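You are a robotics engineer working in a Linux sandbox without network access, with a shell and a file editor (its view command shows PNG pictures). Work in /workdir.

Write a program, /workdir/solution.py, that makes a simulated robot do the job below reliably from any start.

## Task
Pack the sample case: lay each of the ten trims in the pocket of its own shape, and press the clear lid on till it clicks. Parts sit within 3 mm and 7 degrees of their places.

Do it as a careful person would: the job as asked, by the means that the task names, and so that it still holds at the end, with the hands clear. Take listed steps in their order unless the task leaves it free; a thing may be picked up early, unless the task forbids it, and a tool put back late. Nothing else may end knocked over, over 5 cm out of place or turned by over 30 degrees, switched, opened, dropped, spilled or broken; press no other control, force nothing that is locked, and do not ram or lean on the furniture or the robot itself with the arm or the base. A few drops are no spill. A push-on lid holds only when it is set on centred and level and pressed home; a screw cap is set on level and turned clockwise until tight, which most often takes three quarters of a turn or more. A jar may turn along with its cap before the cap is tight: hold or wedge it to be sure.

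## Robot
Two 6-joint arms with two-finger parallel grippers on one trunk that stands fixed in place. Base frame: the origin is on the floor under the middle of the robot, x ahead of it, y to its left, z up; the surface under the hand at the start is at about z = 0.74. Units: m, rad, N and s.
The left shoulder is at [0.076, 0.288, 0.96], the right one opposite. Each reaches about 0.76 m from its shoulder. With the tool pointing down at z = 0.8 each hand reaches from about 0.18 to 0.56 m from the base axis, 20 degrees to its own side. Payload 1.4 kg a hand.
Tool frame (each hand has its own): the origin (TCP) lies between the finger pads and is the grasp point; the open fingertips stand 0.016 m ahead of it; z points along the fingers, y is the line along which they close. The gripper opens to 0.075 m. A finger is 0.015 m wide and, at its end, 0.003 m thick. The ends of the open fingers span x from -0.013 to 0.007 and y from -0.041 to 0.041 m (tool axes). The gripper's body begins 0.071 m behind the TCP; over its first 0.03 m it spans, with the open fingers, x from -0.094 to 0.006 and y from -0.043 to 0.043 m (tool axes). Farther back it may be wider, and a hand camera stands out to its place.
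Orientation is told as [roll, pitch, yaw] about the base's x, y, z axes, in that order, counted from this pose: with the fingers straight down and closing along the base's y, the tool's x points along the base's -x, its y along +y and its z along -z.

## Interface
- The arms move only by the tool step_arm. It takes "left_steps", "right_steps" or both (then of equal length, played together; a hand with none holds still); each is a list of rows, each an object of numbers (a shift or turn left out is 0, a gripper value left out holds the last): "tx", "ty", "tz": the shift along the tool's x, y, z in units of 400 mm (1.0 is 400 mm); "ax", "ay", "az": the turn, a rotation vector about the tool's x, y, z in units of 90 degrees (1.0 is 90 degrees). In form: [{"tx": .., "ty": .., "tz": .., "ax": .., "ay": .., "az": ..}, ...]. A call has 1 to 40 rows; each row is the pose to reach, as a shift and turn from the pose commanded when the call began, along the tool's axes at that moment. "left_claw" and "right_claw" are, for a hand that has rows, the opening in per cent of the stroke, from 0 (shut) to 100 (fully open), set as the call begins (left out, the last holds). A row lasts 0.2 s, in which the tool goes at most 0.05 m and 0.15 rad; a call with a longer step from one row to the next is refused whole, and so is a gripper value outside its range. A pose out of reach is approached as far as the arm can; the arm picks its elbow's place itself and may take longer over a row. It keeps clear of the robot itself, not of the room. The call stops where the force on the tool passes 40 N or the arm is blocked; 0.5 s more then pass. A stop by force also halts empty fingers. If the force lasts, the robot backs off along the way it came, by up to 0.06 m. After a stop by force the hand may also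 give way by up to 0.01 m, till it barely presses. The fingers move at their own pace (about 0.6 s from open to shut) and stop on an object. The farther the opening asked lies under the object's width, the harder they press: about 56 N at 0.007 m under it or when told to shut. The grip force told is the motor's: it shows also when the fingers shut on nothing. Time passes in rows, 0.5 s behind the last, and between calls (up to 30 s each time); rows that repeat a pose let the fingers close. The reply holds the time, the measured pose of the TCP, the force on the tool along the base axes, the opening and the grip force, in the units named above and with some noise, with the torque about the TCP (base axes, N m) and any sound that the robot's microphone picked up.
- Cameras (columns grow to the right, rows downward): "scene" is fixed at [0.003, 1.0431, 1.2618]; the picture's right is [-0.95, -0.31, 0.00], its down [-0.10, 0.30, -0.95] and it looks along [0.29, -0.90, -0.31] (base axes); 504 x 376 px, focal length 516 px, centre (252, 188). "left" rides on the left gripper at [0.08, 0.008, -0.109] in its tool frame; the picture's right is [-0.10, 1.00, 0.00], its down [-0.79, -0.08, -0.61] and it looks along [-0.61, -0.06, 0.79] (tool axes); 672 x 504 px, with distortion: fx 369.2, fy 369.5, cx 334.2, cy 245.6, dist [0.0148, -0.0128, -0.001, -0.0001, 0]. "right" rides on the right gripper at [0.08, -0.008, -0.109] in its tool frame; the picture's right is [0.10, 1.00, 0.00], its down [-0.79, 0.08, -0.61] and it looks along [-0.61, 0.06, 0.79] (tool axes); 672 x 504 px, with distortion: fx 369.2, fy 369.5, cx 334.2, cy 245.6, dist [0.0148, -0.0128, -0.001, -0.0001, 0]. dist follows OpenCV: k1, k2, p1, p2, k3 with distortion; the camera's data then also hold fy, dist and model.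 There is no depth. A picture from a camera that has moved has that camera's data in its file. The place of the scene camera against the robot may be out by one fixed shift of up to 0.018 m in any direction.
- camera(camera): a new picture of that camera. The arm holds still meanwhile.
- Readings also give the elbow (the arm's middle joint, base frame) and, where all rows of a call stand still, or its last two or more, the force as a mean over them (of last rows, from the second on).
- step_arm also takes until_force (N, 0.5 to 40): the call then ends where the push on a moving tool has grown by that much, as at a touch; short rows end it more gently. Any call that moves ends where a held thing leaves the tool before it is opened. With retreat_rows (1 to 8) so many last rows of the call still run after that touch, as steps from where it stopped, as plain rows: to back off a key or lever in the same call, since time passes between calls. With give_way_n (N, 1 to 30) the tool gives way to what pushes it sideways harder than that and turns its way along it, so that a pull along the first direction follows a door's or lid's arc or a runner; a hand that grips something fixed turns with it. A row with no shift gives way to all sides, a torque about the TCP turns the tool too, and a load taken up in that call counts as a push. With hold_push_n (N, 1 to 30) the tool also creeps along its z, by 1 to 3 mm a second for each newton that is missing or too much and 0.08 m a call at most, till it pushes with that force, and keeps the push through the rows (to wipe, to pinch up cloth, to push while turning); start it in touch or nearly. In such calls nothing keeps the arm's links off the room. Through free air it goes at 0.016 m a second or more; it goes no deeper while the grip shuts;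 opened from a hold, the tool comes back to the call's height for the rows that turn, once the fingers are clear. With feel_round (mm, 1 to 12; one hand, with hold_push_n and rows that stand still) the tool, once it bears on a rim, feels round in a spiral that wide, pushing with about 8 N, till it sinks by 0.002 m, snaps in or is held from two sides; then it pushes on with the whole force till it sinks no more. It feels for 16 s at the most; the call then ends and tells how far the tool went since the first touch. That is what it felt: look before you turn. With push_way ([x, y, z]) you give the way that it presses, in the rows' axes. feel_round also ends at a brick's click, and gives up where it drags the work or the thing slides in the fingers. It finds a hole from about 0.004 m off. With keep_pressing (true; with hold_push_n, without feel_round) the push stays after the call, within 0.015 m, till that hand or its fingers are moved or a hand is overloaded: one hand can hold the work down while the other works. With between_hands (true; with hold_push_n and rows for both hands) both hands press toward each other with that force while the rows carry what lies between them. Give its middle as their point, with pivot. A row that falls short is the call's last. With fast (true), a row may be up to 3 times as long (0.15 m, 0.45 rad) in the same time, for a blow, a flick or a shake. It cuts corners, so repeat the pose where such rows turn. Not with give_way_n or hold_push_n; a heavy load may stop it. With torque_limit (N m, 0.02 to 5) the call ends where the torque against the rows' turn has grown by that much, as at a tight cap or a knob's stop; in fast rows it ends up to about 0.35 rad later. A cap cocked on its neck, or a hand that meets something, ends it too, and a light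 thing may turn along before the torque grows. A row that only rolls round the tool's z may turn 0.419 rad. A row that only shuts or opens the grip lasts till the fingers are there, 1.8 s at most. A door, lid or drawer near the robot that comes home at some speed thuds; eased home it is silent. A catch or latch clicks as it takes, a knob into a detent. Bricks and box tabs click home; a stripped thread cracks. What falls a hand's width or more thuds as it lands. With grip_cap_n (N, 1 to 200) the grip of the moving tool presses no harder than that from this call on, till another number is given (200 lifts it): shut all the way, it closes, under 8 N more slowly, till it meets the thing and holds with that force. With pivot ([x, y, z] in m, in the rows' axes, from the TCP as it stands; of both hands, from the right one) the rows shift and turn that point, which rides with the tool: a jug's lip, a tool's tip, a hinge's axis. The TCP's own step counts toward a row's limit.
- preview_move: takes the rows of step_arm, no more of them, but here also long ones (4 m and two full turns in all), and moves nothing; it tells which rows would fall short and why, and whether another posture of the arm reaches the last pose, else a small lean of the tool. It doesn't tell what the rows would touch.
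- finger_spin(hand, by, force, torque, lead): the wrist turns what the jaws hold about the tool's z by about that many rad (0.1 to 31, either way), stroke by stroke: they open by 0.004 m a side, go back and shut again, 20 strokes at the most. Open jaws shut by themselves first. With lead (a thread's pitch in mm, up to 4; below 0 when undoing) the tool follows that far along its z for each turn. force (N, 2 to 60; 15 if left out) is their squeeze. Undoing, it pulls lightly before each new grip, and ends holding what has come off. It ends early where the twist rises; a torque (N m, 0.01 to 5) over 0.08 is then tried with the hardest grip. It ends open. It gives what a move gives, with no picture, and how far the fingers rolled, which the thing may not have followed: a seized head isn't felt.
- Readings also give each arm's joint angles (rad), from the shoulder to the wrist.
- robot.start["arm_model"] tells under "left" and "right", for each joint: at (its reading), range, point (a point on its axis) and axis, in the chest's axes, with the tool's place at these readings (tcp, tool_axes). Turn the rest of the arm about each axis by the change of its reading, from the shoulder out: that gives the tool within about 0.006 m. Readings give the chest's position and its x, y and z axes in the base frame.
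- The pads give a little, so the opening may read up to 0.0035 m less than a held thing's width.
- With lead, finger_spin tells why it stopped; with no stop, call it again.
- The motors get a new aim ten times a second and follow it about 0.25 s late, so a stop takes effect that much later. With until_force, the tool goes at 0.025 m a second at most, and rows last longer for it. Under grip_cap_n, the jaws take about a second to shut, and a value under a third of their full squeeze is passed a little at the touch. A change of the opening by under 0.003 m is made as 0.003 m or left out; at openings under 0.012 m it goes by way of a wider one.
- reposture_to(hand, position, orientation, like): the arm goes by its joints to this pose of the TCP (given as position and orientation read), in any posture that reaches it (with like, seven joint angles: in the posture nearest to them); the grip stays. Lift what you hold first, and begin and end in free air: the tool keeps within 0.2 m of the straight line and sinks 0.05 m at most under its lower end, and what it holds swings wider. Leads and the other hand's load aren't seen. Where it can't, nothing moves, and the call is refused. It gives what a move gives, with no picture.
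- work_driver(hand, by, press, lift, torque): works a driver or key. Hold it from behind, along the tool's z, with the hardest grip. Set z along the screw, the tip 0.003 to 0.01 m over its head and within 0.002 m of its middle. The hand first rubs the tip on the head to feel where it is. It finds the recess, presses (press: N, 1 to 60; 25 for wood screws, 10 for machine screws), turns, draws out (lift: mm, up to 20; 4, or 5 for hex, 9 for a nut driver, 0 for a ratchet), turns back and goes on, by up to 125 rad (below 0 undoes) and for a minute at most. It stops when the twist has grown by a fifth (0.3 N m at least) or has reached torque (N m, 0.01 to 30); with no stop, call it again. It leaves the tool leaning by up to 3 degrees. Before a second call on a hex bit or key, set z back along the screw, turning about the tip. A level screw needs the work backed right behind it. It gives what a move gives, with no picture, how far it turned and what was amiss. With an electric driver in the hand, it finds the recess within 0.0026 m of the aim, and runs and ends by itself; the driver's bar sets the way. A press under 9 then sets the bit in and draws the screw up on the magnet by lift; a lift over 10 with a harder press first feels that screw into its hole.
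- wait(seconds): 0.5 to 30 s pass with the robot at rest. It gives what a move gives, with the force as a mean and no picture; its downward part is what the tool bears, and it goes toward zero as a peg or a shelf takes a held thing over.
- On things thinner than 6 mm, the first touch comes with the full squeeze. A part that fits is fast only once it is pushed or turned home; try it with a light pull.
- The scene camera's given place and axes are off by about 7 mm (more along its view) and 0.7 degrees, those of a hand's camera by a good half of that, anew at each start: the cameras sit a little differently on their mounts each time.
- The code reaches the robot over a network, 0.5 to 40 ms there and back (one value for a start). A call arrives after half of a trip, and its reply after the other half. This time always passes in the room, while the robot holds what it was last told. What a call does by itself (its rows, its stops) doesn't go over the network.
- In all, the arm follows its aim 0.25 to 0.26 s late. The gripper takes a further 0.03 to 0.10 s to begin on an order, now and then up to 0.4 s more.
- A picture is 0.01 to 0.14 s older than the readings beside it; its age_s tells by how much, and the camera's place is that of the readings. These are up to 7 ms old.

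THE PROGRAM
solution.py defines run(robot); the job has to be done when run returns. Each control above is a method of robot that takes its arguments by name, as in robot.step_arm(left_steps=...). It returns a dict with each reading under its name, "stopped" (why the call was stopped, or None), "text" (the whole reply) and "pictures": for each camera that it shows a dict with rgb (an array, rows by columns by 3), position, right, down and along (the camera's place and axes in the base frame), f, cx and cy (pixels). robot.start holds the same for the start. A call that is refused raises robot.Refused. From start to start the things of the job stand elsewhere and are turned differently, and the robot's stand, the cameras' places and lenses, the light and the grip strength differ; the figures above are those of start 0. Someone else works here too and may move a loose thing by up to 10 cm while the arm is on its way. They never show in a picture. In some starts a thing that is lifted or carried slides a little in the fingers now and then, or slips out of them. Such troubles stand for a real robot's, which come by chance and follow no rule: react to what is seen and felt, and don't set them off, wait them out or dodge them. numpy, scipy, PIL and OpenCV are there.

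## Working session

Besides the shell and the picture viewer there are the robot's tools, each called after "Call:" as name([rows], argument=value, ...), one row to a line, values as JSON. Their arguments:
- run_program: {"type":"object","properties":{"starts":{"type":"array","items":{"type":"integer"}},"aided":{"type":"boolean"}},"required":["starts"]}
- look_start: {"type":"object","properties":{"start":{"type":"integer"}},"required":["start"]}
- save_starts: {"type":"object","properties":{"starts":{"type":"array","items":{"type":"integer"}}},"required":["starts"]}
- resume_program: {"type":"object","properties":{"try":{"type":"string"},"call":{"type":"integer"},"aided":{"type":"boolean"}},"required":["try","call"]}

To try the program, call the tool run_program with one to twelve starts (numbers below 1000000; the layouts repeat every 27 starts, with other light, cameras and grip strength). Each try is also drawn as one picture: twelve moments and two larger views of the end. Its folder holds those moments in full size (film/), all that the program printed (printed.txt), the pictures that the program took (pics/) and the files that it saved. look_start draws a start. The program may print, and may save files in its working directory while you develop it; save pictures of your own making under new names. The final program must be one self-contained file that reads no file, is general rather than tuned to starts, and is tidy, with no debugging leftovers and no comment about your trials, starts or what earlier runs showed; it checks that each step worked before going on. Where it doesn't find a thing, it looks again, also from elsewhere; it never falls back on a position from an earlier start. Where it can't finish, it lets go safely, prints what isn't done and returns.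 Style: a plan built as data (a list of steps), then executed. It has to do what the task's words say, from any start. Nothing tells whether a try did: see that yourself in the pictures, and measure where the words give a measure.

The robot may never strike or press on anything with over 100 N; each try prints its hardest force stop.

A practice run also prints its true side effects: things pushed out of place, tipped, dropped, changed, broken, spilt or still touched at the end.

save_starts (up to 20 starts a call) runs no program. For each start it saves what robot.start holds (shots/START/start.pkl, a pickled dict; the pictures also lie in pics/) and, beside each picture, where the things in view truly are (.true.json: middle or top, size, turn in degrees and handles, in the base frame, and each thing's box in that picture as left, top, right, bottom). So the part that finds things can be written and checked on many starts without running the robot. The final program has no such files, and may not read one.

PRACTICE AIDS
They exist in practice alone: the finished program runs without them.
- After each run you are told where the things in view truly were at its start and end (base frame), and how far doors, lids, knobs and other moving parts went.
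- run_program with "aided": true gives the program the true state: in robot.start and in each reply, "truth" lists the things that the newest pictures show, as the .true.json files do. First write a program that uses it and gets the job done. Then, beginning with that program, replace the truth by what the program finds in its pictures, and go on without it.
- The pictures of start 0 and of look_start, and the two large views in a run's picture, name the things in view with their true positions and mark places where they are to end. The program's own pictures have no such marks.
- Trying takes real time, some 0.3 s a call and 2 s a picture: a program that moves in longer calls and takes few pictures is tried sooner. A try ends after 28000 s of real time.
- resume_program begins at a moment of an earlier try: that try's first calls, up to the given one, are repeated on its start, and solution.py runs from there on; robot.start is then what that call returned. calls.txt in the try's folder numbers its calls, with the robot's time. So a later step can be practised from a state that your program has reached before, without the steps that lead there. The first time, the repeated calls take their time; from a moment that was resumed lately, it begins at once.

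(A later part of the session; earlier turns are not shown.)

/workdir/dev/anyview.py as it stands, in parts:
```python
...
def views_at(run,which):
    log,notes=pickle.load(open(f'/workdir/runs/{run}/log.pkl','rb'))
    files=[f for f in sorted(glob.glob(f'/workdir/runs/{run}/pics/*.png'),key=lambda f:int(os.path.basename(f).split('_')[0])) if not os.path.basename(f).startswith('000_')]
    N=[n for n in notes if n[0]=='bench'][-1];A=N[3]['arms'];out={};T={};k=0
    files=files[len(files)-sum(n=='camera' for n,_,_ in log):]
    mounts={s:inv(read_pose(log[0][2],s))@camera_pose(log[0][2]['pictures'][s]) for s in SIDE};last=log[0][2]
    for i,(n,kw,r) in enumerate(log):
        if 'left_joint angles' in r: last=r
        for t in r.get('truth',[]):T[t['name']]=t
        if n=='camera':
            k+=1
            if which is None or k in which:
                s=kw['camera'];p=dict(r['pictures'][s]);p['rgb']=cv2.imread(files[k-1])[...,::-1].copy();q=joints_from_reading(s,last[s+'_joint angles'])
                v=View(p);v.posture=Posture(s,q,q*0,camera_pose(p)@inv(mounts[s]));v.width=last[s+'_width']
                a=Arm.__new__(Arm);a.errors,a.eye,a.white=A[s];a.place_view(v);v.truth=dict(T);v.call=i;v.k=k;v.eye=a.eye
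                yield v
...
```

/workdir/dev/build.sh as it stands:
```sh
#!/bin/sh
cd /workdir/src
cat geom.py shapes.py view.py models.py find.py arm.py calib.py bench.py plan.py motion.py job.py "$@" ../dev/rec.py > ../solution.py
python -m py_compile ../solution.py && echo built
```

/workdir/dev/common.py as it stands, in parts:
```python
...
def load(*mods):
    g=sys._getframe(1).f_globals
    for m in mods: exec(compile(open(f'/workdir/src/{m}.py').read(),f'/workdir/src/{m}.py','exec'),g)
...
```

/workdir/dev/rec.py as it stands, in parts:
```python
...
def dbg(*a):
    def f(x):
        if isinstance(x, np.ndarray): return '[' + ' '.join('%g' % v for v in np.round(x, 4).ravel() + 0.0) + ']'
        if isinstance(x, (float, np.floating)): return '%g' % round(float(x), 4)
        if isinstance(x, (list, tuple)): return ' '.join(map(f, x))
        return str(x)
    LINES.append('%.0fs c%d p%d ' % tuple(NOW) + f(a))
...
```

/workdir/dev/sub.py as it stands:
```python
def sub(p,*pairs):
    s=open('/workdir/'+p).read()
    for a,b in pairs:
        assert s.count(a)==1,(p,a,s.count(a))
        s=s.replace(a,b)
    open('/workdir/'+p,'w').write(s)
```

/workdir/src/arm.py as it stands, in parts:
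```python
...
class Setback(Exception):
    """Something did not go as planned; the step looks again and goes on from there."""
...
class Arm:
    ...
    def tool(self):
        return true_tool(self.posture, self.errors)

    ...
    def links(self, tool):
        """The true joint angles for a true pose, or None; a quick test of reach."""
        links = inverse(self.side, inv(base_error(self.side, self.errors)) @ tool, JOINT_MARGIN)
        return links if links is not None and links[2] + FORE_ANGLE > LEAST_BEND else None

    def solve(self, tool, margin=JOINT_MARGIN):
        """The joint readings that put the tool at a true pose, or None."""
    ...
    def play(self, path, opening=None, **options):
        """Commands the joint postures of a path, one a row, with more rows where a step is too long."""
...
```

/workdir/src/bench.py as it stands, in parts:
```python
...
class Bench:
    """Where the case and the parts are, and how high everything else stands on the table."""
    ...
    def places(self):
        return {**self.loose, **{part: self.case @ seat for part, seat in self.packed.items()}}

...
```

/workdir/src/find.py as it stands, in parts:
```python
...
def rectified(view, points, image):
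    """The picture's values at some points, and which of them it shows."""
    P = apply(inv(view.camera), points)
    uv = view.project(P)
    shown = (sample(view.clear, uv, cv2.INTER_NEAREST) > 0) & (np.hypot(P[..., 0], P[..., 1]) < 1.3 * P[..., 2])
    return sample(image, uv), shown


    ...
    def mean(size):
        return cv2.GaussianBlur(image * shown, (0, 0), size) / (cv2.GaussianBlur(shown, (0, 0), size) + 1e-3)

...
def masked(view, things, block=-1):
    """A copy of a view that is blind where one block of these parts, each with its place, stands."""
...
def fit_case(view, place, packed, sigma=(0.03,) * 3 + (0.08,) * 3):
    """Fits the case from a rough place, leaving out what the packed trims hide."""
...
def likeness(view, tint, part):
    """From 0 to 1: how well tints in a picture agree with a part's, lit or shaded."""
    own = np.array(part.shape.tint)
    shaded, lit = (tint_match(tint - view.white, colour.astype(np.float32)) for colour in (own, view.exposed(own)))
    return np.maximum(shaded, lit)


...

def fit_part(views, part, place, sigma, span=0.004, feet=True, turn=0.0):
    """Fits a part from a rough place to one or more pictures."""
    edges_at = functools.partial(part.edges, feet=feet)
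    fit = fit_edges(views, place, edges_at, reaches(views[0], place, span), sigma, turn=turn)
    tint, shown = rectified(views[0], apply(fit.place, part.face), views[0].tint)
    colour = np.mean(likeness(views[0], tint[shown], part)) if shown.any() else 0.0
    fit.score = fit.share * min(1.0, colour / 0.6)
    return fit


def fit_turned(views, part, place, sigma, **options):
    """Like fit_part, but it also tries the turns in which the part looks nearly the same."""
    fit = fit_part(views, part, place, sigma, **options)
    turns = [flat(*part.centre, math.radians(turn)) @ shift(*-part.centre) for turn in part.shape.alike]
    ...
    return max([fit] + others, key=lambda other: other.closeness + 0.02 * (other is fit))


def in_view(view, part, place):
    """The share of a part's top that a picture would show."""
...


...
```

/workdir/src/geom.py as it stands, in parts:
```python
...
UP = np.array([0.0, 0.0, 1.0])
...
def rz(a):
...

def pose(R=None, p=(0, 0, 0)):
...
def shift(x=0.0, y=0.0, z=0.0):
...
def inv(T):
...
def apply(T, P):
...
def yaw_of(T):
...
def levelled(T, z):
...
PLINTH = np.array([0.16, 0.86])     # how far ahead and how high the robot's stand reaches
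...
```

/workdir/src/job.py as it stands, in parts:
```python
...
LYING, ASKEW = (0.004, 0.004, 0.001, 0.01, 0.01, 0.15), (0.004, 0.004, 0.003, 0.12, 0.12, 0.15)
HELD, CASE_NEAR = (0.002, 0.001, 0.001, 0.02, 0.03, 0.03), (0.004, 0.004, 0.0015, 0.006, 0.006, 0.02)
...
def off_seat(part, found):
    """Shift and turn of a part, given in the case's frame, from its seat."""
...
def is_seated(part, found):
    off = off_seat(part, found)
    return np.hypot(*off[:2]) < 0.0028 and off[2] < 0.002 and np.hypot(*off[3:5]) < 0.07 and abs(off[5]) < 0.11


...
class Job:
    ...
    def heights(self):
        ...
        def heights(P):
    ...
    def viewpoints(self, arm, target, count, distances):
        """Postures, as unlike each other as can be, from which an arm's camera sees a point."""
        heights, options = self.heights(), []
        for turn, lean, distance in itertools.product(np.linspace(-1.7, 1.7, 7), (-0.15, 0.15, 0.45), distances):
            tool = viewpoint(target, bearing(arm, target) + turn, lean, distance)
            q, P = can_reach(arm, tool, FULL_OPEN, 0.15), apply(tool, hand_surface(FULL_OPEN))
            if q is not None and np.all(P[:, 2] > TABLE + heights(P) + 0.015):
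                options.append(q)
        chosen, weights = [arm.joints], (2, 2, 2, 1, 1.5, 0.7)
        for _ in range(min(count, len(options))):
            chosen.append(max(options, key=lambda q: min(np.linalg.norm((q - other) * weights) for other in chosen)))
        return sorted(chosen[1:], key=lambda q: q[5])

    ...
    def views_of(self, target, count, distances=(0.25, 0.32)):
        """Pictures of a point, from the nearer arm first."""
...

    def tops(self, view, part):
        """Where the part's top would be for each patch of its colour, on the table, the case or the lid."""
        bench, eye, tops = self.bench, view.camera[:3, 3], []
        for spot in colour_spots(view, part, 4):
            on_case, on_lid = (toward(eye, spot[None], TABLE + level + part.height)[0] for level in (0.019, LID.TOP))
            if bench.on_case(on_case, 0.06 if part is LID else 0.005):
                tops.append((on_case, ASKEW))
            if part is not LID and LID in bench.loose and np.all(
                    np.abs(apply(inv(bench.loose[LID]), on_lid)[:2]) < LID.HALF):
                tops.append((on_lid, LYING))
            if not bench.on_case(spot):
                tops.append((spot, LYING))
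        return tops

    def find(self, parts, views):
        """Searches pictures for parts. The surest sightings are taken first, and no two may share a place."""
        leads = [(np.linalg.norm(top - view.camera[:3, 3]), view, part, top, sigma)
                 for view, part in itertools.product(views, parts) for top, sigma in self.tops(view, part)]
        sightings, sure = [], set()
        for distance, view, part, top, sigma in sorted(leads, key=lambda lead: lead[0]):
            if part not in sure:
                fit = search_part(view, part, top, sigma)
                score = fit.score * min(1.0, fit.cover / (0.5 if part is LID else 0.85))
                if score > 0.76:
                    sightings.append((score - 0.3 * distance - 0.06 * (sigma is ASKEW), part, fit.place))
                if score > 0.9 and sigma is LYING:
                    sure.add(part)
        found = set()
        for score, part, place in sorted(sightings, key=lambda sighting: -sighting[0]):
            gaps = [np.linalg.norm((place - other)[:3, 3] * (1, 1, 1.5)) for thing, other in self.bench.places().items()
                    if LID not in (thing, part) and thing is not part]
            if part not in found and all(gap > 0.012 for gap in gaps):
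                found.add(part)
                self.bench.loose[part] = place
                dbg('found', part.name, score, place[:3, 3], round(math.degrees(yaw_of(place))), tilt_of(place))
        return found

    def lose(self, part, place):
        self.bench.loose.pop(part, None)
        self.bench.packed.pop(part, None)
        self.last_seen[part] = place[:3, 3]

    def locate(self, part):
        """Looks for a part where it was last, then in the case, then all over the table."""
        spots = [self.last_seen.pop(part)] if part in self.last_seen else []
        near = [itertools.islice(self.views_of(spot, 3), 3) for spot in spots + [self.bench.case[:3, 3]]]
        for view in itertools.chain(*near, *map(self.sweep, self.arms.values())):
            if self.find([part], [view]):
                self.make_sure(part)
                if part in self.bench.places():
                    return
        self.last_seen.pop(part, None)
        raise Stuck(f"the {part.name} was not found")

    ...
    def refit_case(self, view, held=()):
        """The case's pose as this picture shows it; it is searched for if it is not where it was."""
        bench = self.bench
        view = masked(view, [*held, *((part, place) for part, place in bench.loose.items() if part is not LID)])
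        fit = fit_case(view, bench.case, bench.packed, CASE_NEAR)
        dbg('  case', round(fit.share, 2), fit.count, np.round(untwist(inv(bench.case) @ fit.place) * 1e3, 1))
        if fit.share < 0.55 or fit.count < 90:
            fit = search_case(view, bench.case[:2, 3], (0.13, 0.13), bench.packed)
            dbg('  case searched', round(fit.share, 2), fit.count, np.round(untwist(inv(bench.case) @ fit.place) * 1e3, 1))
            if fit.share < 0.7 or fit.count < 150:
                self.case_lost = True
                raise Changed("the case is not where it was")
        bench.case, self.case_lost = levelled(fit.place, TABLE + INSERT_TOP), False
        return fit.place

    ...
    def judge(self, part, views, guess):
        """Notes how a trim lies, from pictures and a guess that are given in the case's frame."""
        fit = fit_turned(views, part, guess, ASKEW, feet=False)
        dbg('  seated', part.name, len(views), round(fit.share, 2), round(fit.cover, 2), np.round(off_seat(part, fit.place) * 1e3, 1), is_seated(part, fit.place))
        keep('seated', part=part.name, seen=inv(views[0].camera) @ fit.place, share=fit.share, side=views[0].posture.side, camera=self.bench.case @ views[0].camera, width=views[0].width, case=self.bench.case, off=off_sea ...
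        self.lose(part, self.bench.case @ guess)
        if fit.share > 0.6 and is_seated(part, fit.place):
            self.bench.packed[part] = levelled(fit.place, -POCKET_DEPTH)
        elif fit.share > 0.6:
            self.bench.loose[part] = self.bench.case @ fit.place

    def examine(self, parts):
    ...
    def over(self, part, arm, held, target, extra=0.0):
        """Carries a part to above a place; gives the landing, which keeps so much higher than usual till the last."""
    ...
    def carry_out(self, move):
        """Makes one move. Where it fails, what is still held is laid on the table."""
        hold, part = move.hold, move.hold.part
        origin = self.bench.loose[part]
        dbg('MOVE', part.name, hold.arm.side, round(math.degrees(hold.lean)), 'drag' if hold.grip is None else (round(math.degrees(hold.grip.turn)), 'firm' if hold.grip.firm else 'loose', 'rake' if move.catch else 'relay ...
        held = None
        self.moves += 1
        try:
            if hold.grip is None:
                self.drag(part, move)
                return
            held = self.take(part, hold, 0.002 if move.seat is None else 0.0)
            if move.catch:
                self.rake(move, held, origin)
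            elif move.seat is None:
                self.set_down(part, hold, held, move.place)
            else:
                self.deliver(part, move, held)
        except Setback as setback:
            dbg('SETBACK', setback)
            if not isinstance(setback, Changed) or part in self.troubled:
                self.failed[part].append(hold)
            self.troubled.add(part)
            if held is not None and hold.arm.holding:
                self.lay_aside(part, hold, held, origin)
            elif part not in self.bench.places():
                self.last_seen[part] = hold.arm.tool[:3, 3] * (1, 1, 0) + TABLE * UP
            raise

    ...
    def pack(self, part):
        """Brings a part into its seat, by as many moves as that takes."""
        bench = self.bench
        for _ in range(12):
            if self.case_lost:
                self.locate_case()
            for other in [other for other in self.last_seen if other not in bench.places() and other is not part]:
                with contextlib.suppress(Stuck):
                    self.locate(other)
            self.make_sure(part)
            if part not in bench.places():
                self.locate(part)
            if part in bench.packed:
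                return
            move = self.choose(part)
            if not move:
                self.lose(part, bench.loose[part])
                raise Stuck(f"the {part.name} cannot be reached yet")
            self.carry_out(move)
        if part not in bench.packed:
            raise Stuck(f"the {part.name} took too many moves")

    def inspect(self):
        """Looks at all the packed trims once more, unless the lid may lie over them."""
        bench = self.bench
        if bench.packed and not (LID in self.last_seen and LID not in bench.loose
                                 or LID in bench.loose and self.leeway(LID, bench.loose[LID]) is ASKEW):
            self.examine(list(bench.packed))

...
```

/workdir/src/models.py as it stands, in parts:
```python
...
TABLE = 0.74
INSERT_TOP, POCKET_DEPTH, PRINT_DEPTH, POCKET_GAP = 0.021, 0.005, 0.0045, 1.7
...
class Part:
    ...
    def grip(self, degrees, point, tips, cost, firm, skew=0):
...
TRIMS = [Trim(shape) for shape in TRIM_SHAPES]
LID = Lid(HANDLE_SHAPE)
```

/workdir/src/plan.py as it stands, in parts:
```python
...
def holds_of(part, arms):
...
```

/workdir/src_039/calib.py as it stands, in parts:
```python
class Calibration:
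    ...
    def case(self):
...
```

```bash
cd /workdir && export PYTHONPATH=$PYTHONPATH:dev && cat > /tmp/t.py <<'E'
from sub import sub
sub('src/find.py',('''    tint, shown = rectified(views[0], apply(fit.place, part.face), views[0].tint)
    colour = np.mean(likeness(views[0], tint[shown], part)) if shown.any() else 0.0
    fit.score = fit.share * min(1.0, colour / 0.6)
    return fit
''','''    fit.score = fit.share * min(1.0, max(colour_match(view, part, fit.place) for view in views) / 0.6)
    return fit
'''),('''def fit_part(views''','''def colour_match(view, part, place):
    tint, shown = rectified(view, apply(place, part.face), view.tint)
    return np.mean(likeness(view, tint[shown], part)) if shown.any() else 0.0


def fit_part(views'''))
sub('src/job.py',
('''    return np.hypot(*off[:2]) < 0.0028 and off[2] < 0.002 and np.hypot(*off[3:5]) < 0.07 and abs(off[5]) < 0.11
''','''    return np.hypot(*off[:2]) < 0.0028 and off[2] < 0.002 and np.hypot(*off[3:5]) < 0.07 and abs(off[5]) < 0.11
'''),
('''            if q is not None and np.all(P[:, 2] > TABLE + heights(P) + 0.015):
''','''            past_plinth = (tool @ arm.eye)[0, 3] > PLINTH[0] - 0.02
            if q is not None and past_plinth and np.all(P[:, 2] > TABLE + heights(P) + 0.015):
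'''),
('''    def tops(self, view, part):
        """Where the part's top would be for each patch of its colour, on the table, the case or the lid."""
        bench, eye, tops = self.bench, view.camera[:3, 3], []
''','''    def tops(self, view, part):
        """Where the part's top would be for each patch of its colour, on the table, the case or the lid.
        A pale trim hardly stands out on the case, so one that has gone missing is also sought in its pocket."""
        bench, eye, tops = self.bench, view.camera[:3, 3], []
        if part in self.last_seen and in_view(view, part, bench.case @ part.seats[0]) > 0.5:
            tops.append((apply(bench.case @ part.seats[0], UP * part.height), ASKEW))
'''),
('''        self.last_seen[part] = place[:3, 3]

''','''        self.last_seen[part] = place

    def missing(self):
        """The parts that have been seen, but not where they are now, with the places where they were last."""
        return {part: place for part, place in self.last_seen.items() if part not in self.bench.places()}

'''),
('''        spots = [self.last_seen.pop(part)] if part in self.last_seen else []
        near = [itertools.islice(self.views_of(spot, 3), 3) for spot in spots + [self.bench.case[:3, 3]]]
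''','''        spots = [self.last_seen[part][:3, 3]] if part in self.last_seen else []
        near = [itertools.islice(self.views_of(spot, 3), 3) for spot in spots + [self.bench.case[:3, 3]]]
'''),
('''        view = masked(view, [*held, *((part, place) for part, place in bench.loose.items() if part is not LID)])
''','''        trims = {part: place for part, place in {**self.missing(), **bench.loose}.items() if part is not LID}
        view = masked(view, {**trims, **dict(held)}.items())
'''),
('if fit.share < 0.7 or fit.count < 150:','if fit.share < 0.8 or fit.count < 150:'),
('''        dbg('  seated', part.name, len(views), round(fit.share, 2), ''','''        dbg('  seated', part.name, len(views), round(fit.share, 2), round(fit.score, 2), '''),
('''        if fit.share > 0.6 and is_seated(part, fit.place):
            self.bench.packed[part] = levelled(fit.place, -POCKET_DEPTH)
        elif fit.share > 0.6:
            self.bench.loose[part] = self.bench.case @ fit.place
''','''        if fit.score < 0.6 or len(views) > 1 and -0.015 < off_seat(part, fit.place)[2] < -0.0025 and in_pocket:
            return
        if is_seated(part, fit.place):
            self.bench.packed[part] = levelled(fit.place, -POCKET_DEPTH)
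        else:
            self.bench.loose[part] = self.bench.case @ fit.place
'''.replace(''' or len(views) > 1 and -0.015 < off_seat(part, fit.place)[2] < -0.0025 and in_pocket''','')),
('''                self.last_seen[part] = hold.arm.tool[:3, 3] * (1, 1, 0) + TABLE * UP
''','''                self.last_seen[part] = levelled(hold.arm.tool, TABLE)
'''),
('''            for other in [other for other in self.last_seen if other not in bench.places() and other is not part]:
                with contextlib.suppress(Stuck):
''','''            for other in [other for other in self.missing() if other is not part]:
                with contextlib.suppress(Stuck):
'''),
('''        if bench.packed and not (LID in self.last_seen and LID not in bench.loose
''','''        if bench.packed and not (LID in self.missing()
'''),
)
E
python /tmp/t.py && grep -n "last_seen" src/job.py
```

```text
65:        self.last_seen = {}
190:        if part in self.last_seen and in_view(view, part, bench.case @ part.seats[0]) > 0.5:
229:        self.last_seen[part] = place
233:        return {part: place for part, place in self.last_seen.items() if part not in self.bench.places()}
237:        spots = [self.last_seen[part][:3, 3]] if part in self.last_seen else []
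244:        self.last_seen.pop(part, None)
555:                self.last_seen[part] = levelled(hold.arm.tool, TABLE)
```

```bash
cd /workdir && export PYTHONPATH=$PYTHONPATH:dev && cat > /tmp/t.py <<'E'
from sub import sub
sub('src/job.py',
('''    def tops(self, view, part):
        """Where the part's top would be for each patch of its colour, on the table, the case or the lid.
        A pale trim hardly stands out on the case, so one that has gone missing is also sought in its pocket."""
        bench, eye, tops = self.bench, view.camera[:3, 3], []
        if part in self.last_seen and in_view(view, part, bench.case @ part.seats[0]) > 0.5:
            tops.append((apply(bench.case @ part.seats[0], UP * part.height), ASKEW))
''','''    def tops(self, view, part, hints):
        """Where the part's top would be for each patch of its colour, on the table, the case or the lid;
        and at some hinted places on the case, where a pale trim hardly stands out."""
        bench, eye = self.bench, view.camera[:3, 3]
        tops = [(apply(place, UP * part.height), ASKEW) for place in hints if in_view(view, part, place) > 0.5]
'''),
('''    def find(self, parts, views):''','''    def find(self, parts, views, hints=()):'''),
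('self.tops(view, part)]','self.tops(view, part, hints)]'),
('''            if self.find([part], [view]):
                self.make_sure''','''            if self.find([part], [view], [self.bench.case @ part.seats[0]]):
                self.make_sure'''),
('''        if fit.score < 0.6:
            return
        if is_seated(part, fit.place):
            self.bench.packed[part] = levelled(fit.place, -POCKET_DEPTH)
        else:
''','''        if fit.score > 0.6 and is_seated(part, fit.place):
            self.bench.packed[part] = levelled(fit.place, -POCKET_DEPTH)
        elif fit.score > 0.6:
'''))
E
python /tmp/t.py && cat > /tmp/a.py <<'E'
from anyview import *
run='041_start291'
notes=pickle.load(open(f'runs/{run}/log.pkl','rb'))[1];C=[x for x in notes if x[0]=='bench'][0][3]['case']
j=Job.__new__(Job);j.bench=Bench();j.last_seen={}
for v in views_at(run,set(range(102,110))|set(range(183,192))):
    j.bench.case=C;j.bench.packed={p:p.seats[0] for p in TRIMS};j.bench.loose={}
    f=fit_case(v,C,j.bench.packed,CASE_NEAR);out=[]
    for p in (TRIMS[3],TRIMS[8],TRIMS[0]):
        j.bench.packed={q:q.seats[0] for q in TRIMS if q is not p};j.bench.loose={}
        if j.find([p],[v],[C@p.seats[0]]): out.append((p.name,np.round(off_seat(p,inv(C)@j.bench.loose[p])[[0,1,2,5]]*1e3)))
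        else: out.append((p.name,'--',round(in_view(v,p,C@p.seats[0]),1)))
    print(v.k,round(f.share,2),f.count,*[' '.join(map(str,o)) for o in out],sep=' | ')
E
python /tmp/a.py
```

```text
102 | 1.0 | 260 | strap slider -- 1.0 | ladder lock -- 1.0 | strap buckle -- 0.5
103 | 1.0 | 219 | strap slider [ 1.  2. -1. -3.] | ladder lock [-2. -3. -1.  1.] | strap buckle -- 0.2
104 | 1.0 | 107 | strap slider -- 1.0 | ladder lock -- 0.0 | strap buckle -- 0.9
105 | 1.0 | 226 | strap slider [-1. -2.  0.  3.] | ladder lock -- 0.8 | strap buckle -- 0.7
106 | 1.0 | 131 | strap slider -- 1.0 | ladder lock -- 0.0 | strap buckle [ 0. -1. -0. -4.]
107 | 0.97 | 129 | strap slider [-1.  1.  1.  1.] | ladder lock [ 1. -1.  1.  1.] | strap buckle [ 3. -1. -1. -6.]
108 | 1.0 | 220 | strap slider -- 1.0 | ladder lock -- 1.0 | strap buckle [-0.  0.  0.  4.]
109 | 1.0 | 263 | strap slider [ 1.  1. -2.  3.] | ladder lock [-1. -2. -1. 14.] | strap buckle [-2. -3. -2. -0.]
183 | 1.0 | 268 | strap slider -- 0.0 | ladder lock -- 1.0 | strap buckle [ 1. -1.  1.  2.]
184 | 1.0 | 296 | strap slider -- 0.3 | ladder lock [   -2.    -9.     0. -3121.] | strap buckle [-0. -2. -0.  6.]
185 | 1.0 | 238 | strap slider -- 0.1 | ladder lock -- 1.0 | strap buckle -- 1.0
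186 | 1.0 | 299 | strap slider -- 1.0 | ladder lock [   -1.    -8.    -0. -3114.] | strap buckle [-1. -1. -0.  1.]
187 | 1.0 | 288 | strap slider [-0. -1. -1.  1.] | ladder lock [-0. -0. -0.  9.] | strap buckle -- 0.8
188 | 1.0 | 117 | strap slider [ -3. -15.  -0. -30.] | ladder lock -- 0.0 | strap buckle [ 4. -2.  2.  0.]
189 | 1.0 | 33 | strap slider -- 0.0 | ladder lock -- 0.0 | strap buckle -- 0.5
190 | 0.0 | 0 | strap slider -- 0.0 | ladder lock -- 0.0 | strap buckle -- 0.0
191 | 0.0 | 0 | strap slider -- 0.0 | ladder lock -- 0.0 | strap buckle -- 0.0
```

```bash
cd /workdir && export PYTHONPATH=$PYTHONPATH:dev && cat > /tmp/r.py <<'E'
from anyview import *
run='041_start289'
log,notes=pickle.load(open(f'runs/{run}/log.pkl','rb'))
N=[n for n in notes if n[0]=='bench'][-1][3];arm=Arm.__new__(Arm);arm.side='left';arm.errors=N['arms']['left'][0]
k=[n[3] for n in notes if n[0]=='refit' and n[2]==109][0];place=k['camera']@k['seen'];print(place[:3,3],math.degrees(yaw_of(place)))
for h in holds_of(LID,[arm]):
    if abs(math.degrees(h.lean)+12)<1 and h.grip.firm:
      for P in (place,place@pose(rz(math.pi))):
        T=P@h.tool
        for rise in np.arange(0,.07,.006):
            q=arm.solve(shift(z=rise)@T,.03);l=arm.links(shift(z=rise)@T)
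            if l is not None: print(round(rise,3),q,l)
        print()
E
python /tmp/r.py | head -40
```

```text
[0.505 0.123 0.739] 76.49411728877067
0.0 [-0.21   1.159 -0.697 -0.341 -0.214  1.57 ] [-0.226  0.997 -0.374 -0.608 -0.215  1.561]
0.006 [-0.21   1.152 -0.707 -0.324 -0.214  1.57 ] [-0.226  0.987 -0.38  -0.591 -0.215  1.56 ]
0.012 [-0.21   1.145 -0.718 -0.306 -0.214  1.57 ] [-0.226  0.977 -0.387 -0.575 -0.215  1.56 ]
0.018 [-0.21   1.139 -0.731 -0.287 -0.214  1.57 ] [-0.225  0.968 -0.395 -0.558 -0.215  1.56 ]
0.024 [-0.21   1.134 -0.746 -0.267 -0.214  1.57 ] [-0.225  0.959 -0.403 -0.541 -0.215  1.56 ]
0.03 [-0.21   1.13  -0.763 -0.246 -0.214  1.57 ] [-0.225  0.951 -0.412 -0.524 -0.215  1.56 ]
0.036 [-0.21   1.128 -0.783 -0.224 -0.214  1.57 ] [-0.225  0.943 -0.422 -0.506 -0.215  1.56 ]
0.042 [-0.21   1.127 -0.808 -0.199 -0.214  1.57 ] [-0.225  0.935 -0.432 -0.488 -0.215  1.56 ]
0.048 [-0.21   1.131 -0.839 -0.171 -0.214  1.57 ] [-0.225  0.928 -0.443 -0.469 -0.215  1.56 ]
0.054 None [-0.225  0.922 -0.456 -0.451 -0.215  1.56 ]
0.06 None [-0.225  0.916 -0.468 -0.431 -0.215  1.56 ]
0.066 None [-0.225  0.91  -0.482 -0.412 -0.215  1.559]

0.0 None [-0.526  1.116 -0.61  -0.434  0.191 -1.275]
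0.006 None [-0.526  1.107 -0.617 -0.418  0.191 -1.275]
0.012 None [-0.526  1.099 -0.626 -0.402  0.191 -1.276]
0.018 None [-0.525  1.091 -0.635 -0.385  0.191 -1.276]
0.024 None [-0.525  1.084 -0.645 -0.367  0.191 -1.276]
0.03 None [-0.525  1.077 -0.657 -0.349  0.191 -1.276]
0.036 None [-0.525  1.071 -0.669 -0.331  0.191 -1.276]
0.042 None [-0.525  1.066 -0.683 -0.312  0.191 -1.276]
0.048 None [-0.525  1.061 -0.697 -0.292  0.191 -1.276]
0.054 None [-0.525  1.057 -0.713 -0.272  0.191 -1.276]
0.06 None [-0.525  1.053 -0.73  -0.252  0.191 -1.276]
0.066 None [-0.525  1.051 -0.749 -0.23   0.191 -1.277]

0.0 None [-0.526  1.116 -0.61  -0.434  0.191 -1.275]
0.006 None [-0.526  1.107 -0.617 -0.418  0.191 -1.275]
0.012 None [-0.526  1.099 -0.626 -0.402  0.191 -1.276]
0.018 None [-0.525  1.091 -0.635 -0.385  0.191 -1.276]
0.024 None [-0.525  1.084 -0.645 -0.367  0.191 -1.276]
0.03 None [-0.525  1.077 -0.657 -0.349  0.191 -1.276]
0.036 None [-0.525  1.071 -0.669 -0.331  0.191 -1.276]
0.042 None [-0.525  1.066 -0.683 -0.312  0.191 -1.276]
0.048 None [-0.525  1.061 -0.697 -0.292  0.191 -1.276]
0.054 None [-0.525  1.057 -0.713 -0.272  0.191 -1.276]
0.06 None [-0.525  1.053 -0.73  -0.252  0.191 -1.276]
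0.066 None [-0.525  1.051 -0.749 -0.23   0.191 -1.277]
```

```bash
cd /workdir && export PYTHONPATH=$PYTHONPATH:dev && cat > /tmp/t.py <<'E'
from sub import sub
sub('src/job.py',
('''    def tops(self, view, part, hints):
        """Where the part's top would be for each patch of its colour, on the table, the case or the lid;
        and at some hinted places on the case, where a pale trim hardly stands out."""
        bench, eye = self.bench, view.camera[:3, 3]
        tops = [(apply(place, UP * part.height), ASKEW) for place in hints if in_view(view, part, place) > 0.5]
''','''    def tops(self, view, part):
        """Where the part's top would be for each patch of its colour, on the table, the case or the lid."""
        bench, eye, tops = self.bench, view.camera[:3, 3], []
'''),
('''    def find(self, parts, views, hints=()):''','''    def find(self, parts, views):'''),
('self.tops(view, part, hints)]','self.tops(view, part)]'),
('''            if self.find([part], [view], [self.bench.case @ part.seats[0]]):
''','''            if self.find_in_pocket(part, view) or self.find([part], [view]):
'''),
('''    def lose(self, part, place):''','''    def find_in_pocket(self, part, view):
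        """Tries a trim's own pocket, where a pale one does not stand out by its colour."""
        fit = fit_turned([view], part, self.bench.case @ part.seats[0], ASKEW, feet=False)
        found = fit.score > 0.8 and fit.cover > 0.85
        if found:
            self.bench.loose[part] = fit.place
            dbg('found in pocket', part.name, fit.score, np.round(off_seat(part, inv(self.bench.case) @ fit.place) * 1e3, 1))
        return found

    def lose(self, part, place):'''))
E
python /tmp/t.py && cat > /tmp/a.py <<'E'
from anyview import *
for run,W in (('041_start291',set(range(102,110))|set(range(183,188))),('041_start291',set(range(1,27))),('041_start288',set(range(1,27))),('041_start296',set(range(1,27))),('040_start270',set(range(1,27))),('040_start284',set(range(1,27)))):
  notes=pickle.load(open(f'runs/{run}/log.pkl','rb'))[1];C=[x for x in notes if x[0]=='bench'][0][3]['case']
  j=Job.__new__(Job);j.bench=Bench();j.last_seen={};R=collections.defaultdict(list)
  for v in views_at(run,W):
    for p in TRIMS+[LID]:
        f=fit_turned([v],p,C@p.seats[0],ASKEW,feet=False)
        if f.cover>.85: R[p.name].append(f.score)
  print(run,min(W),*['%s %d/%d %.2f'%(n[:3]+n.split()[-1][:2],sum(x>.8 for x in R[n]),len(R[n]),max(R[n])) for n in R],sep=' | ')
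E
python /tmp/a.py
```

```text
041_start291 | 102 | rouri 13/13 0.99 | wedlo 12/12 1.00 | strsl 9/9 1.00 | ovalo 8/8 1.00 | strho 8/9 1.00 | halri 9/11 1.00 | ladlo 9/9 1.00 | belen 5/5 0.99 | lidli 0/3 0.14 | triri 6/6 1.00 | strbu 7/8 1.00
041_start291 | 1 | strbu 0/8 0.68 | rouri 0/14 0.05 | wedlo 0/14 0.04 | strsl 0/13 0.53 | triri 0/14 0.07 | ovalo 0/7 0.04 | strho 0/10 0.05 | halri 0/10 0.08 | ladlo 0/10 0.40 | belen 0/9 0.05 | lidli 0/8 0.07
041_start288 | 1 | strbu 0/9 0.35 | rouri 0/12 0.03 | wedlo 0/13 0.03 | strsl 0/15 0.47 | ovalo 0/12 0.06 | strho 0/13 0.05 | halri 0/14 0.09 | triri 0/12 0.09 | ladlo 0/13 0.57 | belen 0/11 0.04 | lidli 0/9 0.05
041_start296 | 1 | strbu 0/9 0.53 | ovalo 0/14 0.06 | strsl 0/14 0.50 | triri 0/13 0.07 | rouri 0/13 0.04 | strho 0/13 0.04 | halri 0/13 0.09 | ladlo 0/13 0.57 | belen 0/13 0.04 | lidli 0/10 0.05 | wedlo 0/12 0.04
040_start270 | 1 | strbu 0/13 0.51 | ovalo 0/12 0.06 | rouri 0/13 0.05 | wedlo 0/12 0.04 | strsl 0/13 0.62 | triri 0/14 0.08 | strho 0/14 0.05 | halri 0/13 0.10 | ladlo 0/14 0.60 | belen 0/10 0.04 | lidli 0/9 0.07
040_start284 | 1 | rouri 0/12 0.04 | wedlo 0/13 0.03 | strsl 0/15 0.48 | ovalo 0/12 0.06 | strho 0/13 0.05 | halri 0/14 0.10 | ladlo 0/14 0.52 | strbu 0/8 0.39 | triri 0/14 0.08 | belen 0/9 0.03 | lidli 0/7 0.05
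```

```bash
cd /workdir && export PYTHONPATH=$PYTHONPATH:dev && cat > dev/x_drop.py <<'E'

_seat = Job.seat
DROPPED = set()
def _dropping(self, part, arm, gripped, seat):
    if part is not LID and part not in DROPPED:
        DROPPED.add(part)
        rng = np.random.default_rng(int(1e6 * abs(arm.tool[0, 3])))
        target, start = self.bench.case @ seat, arm.tool @ gripped
        s = rng.uniform(0.2, 0.7) if rng.random() < 0.3 else rng.uniform(0.7, 1.0)
        spot = shift(*((start - target)[:3, 3] * (1 - s) * (1, 1, 0) + np.r_[rng.normal(size=2) * 0.008, 0])) @ target
        try:
            self.over(part, arm, gripped, spot)
        except Setback:
            self.over(part, arm, gripped, target)
        dbg('DROP', part.name, s, arm.tool[:3, 3])
        arm.play([arm.aimed_joints], arm.width + 0.006)
        raise Setback('the held thing left the tool (test)')
    return _seat(self, part, arm, gripped, seat)
Job.seat = _dropping
E
dev/build.sh ../dev/x_drop.py
```

```text
built
```

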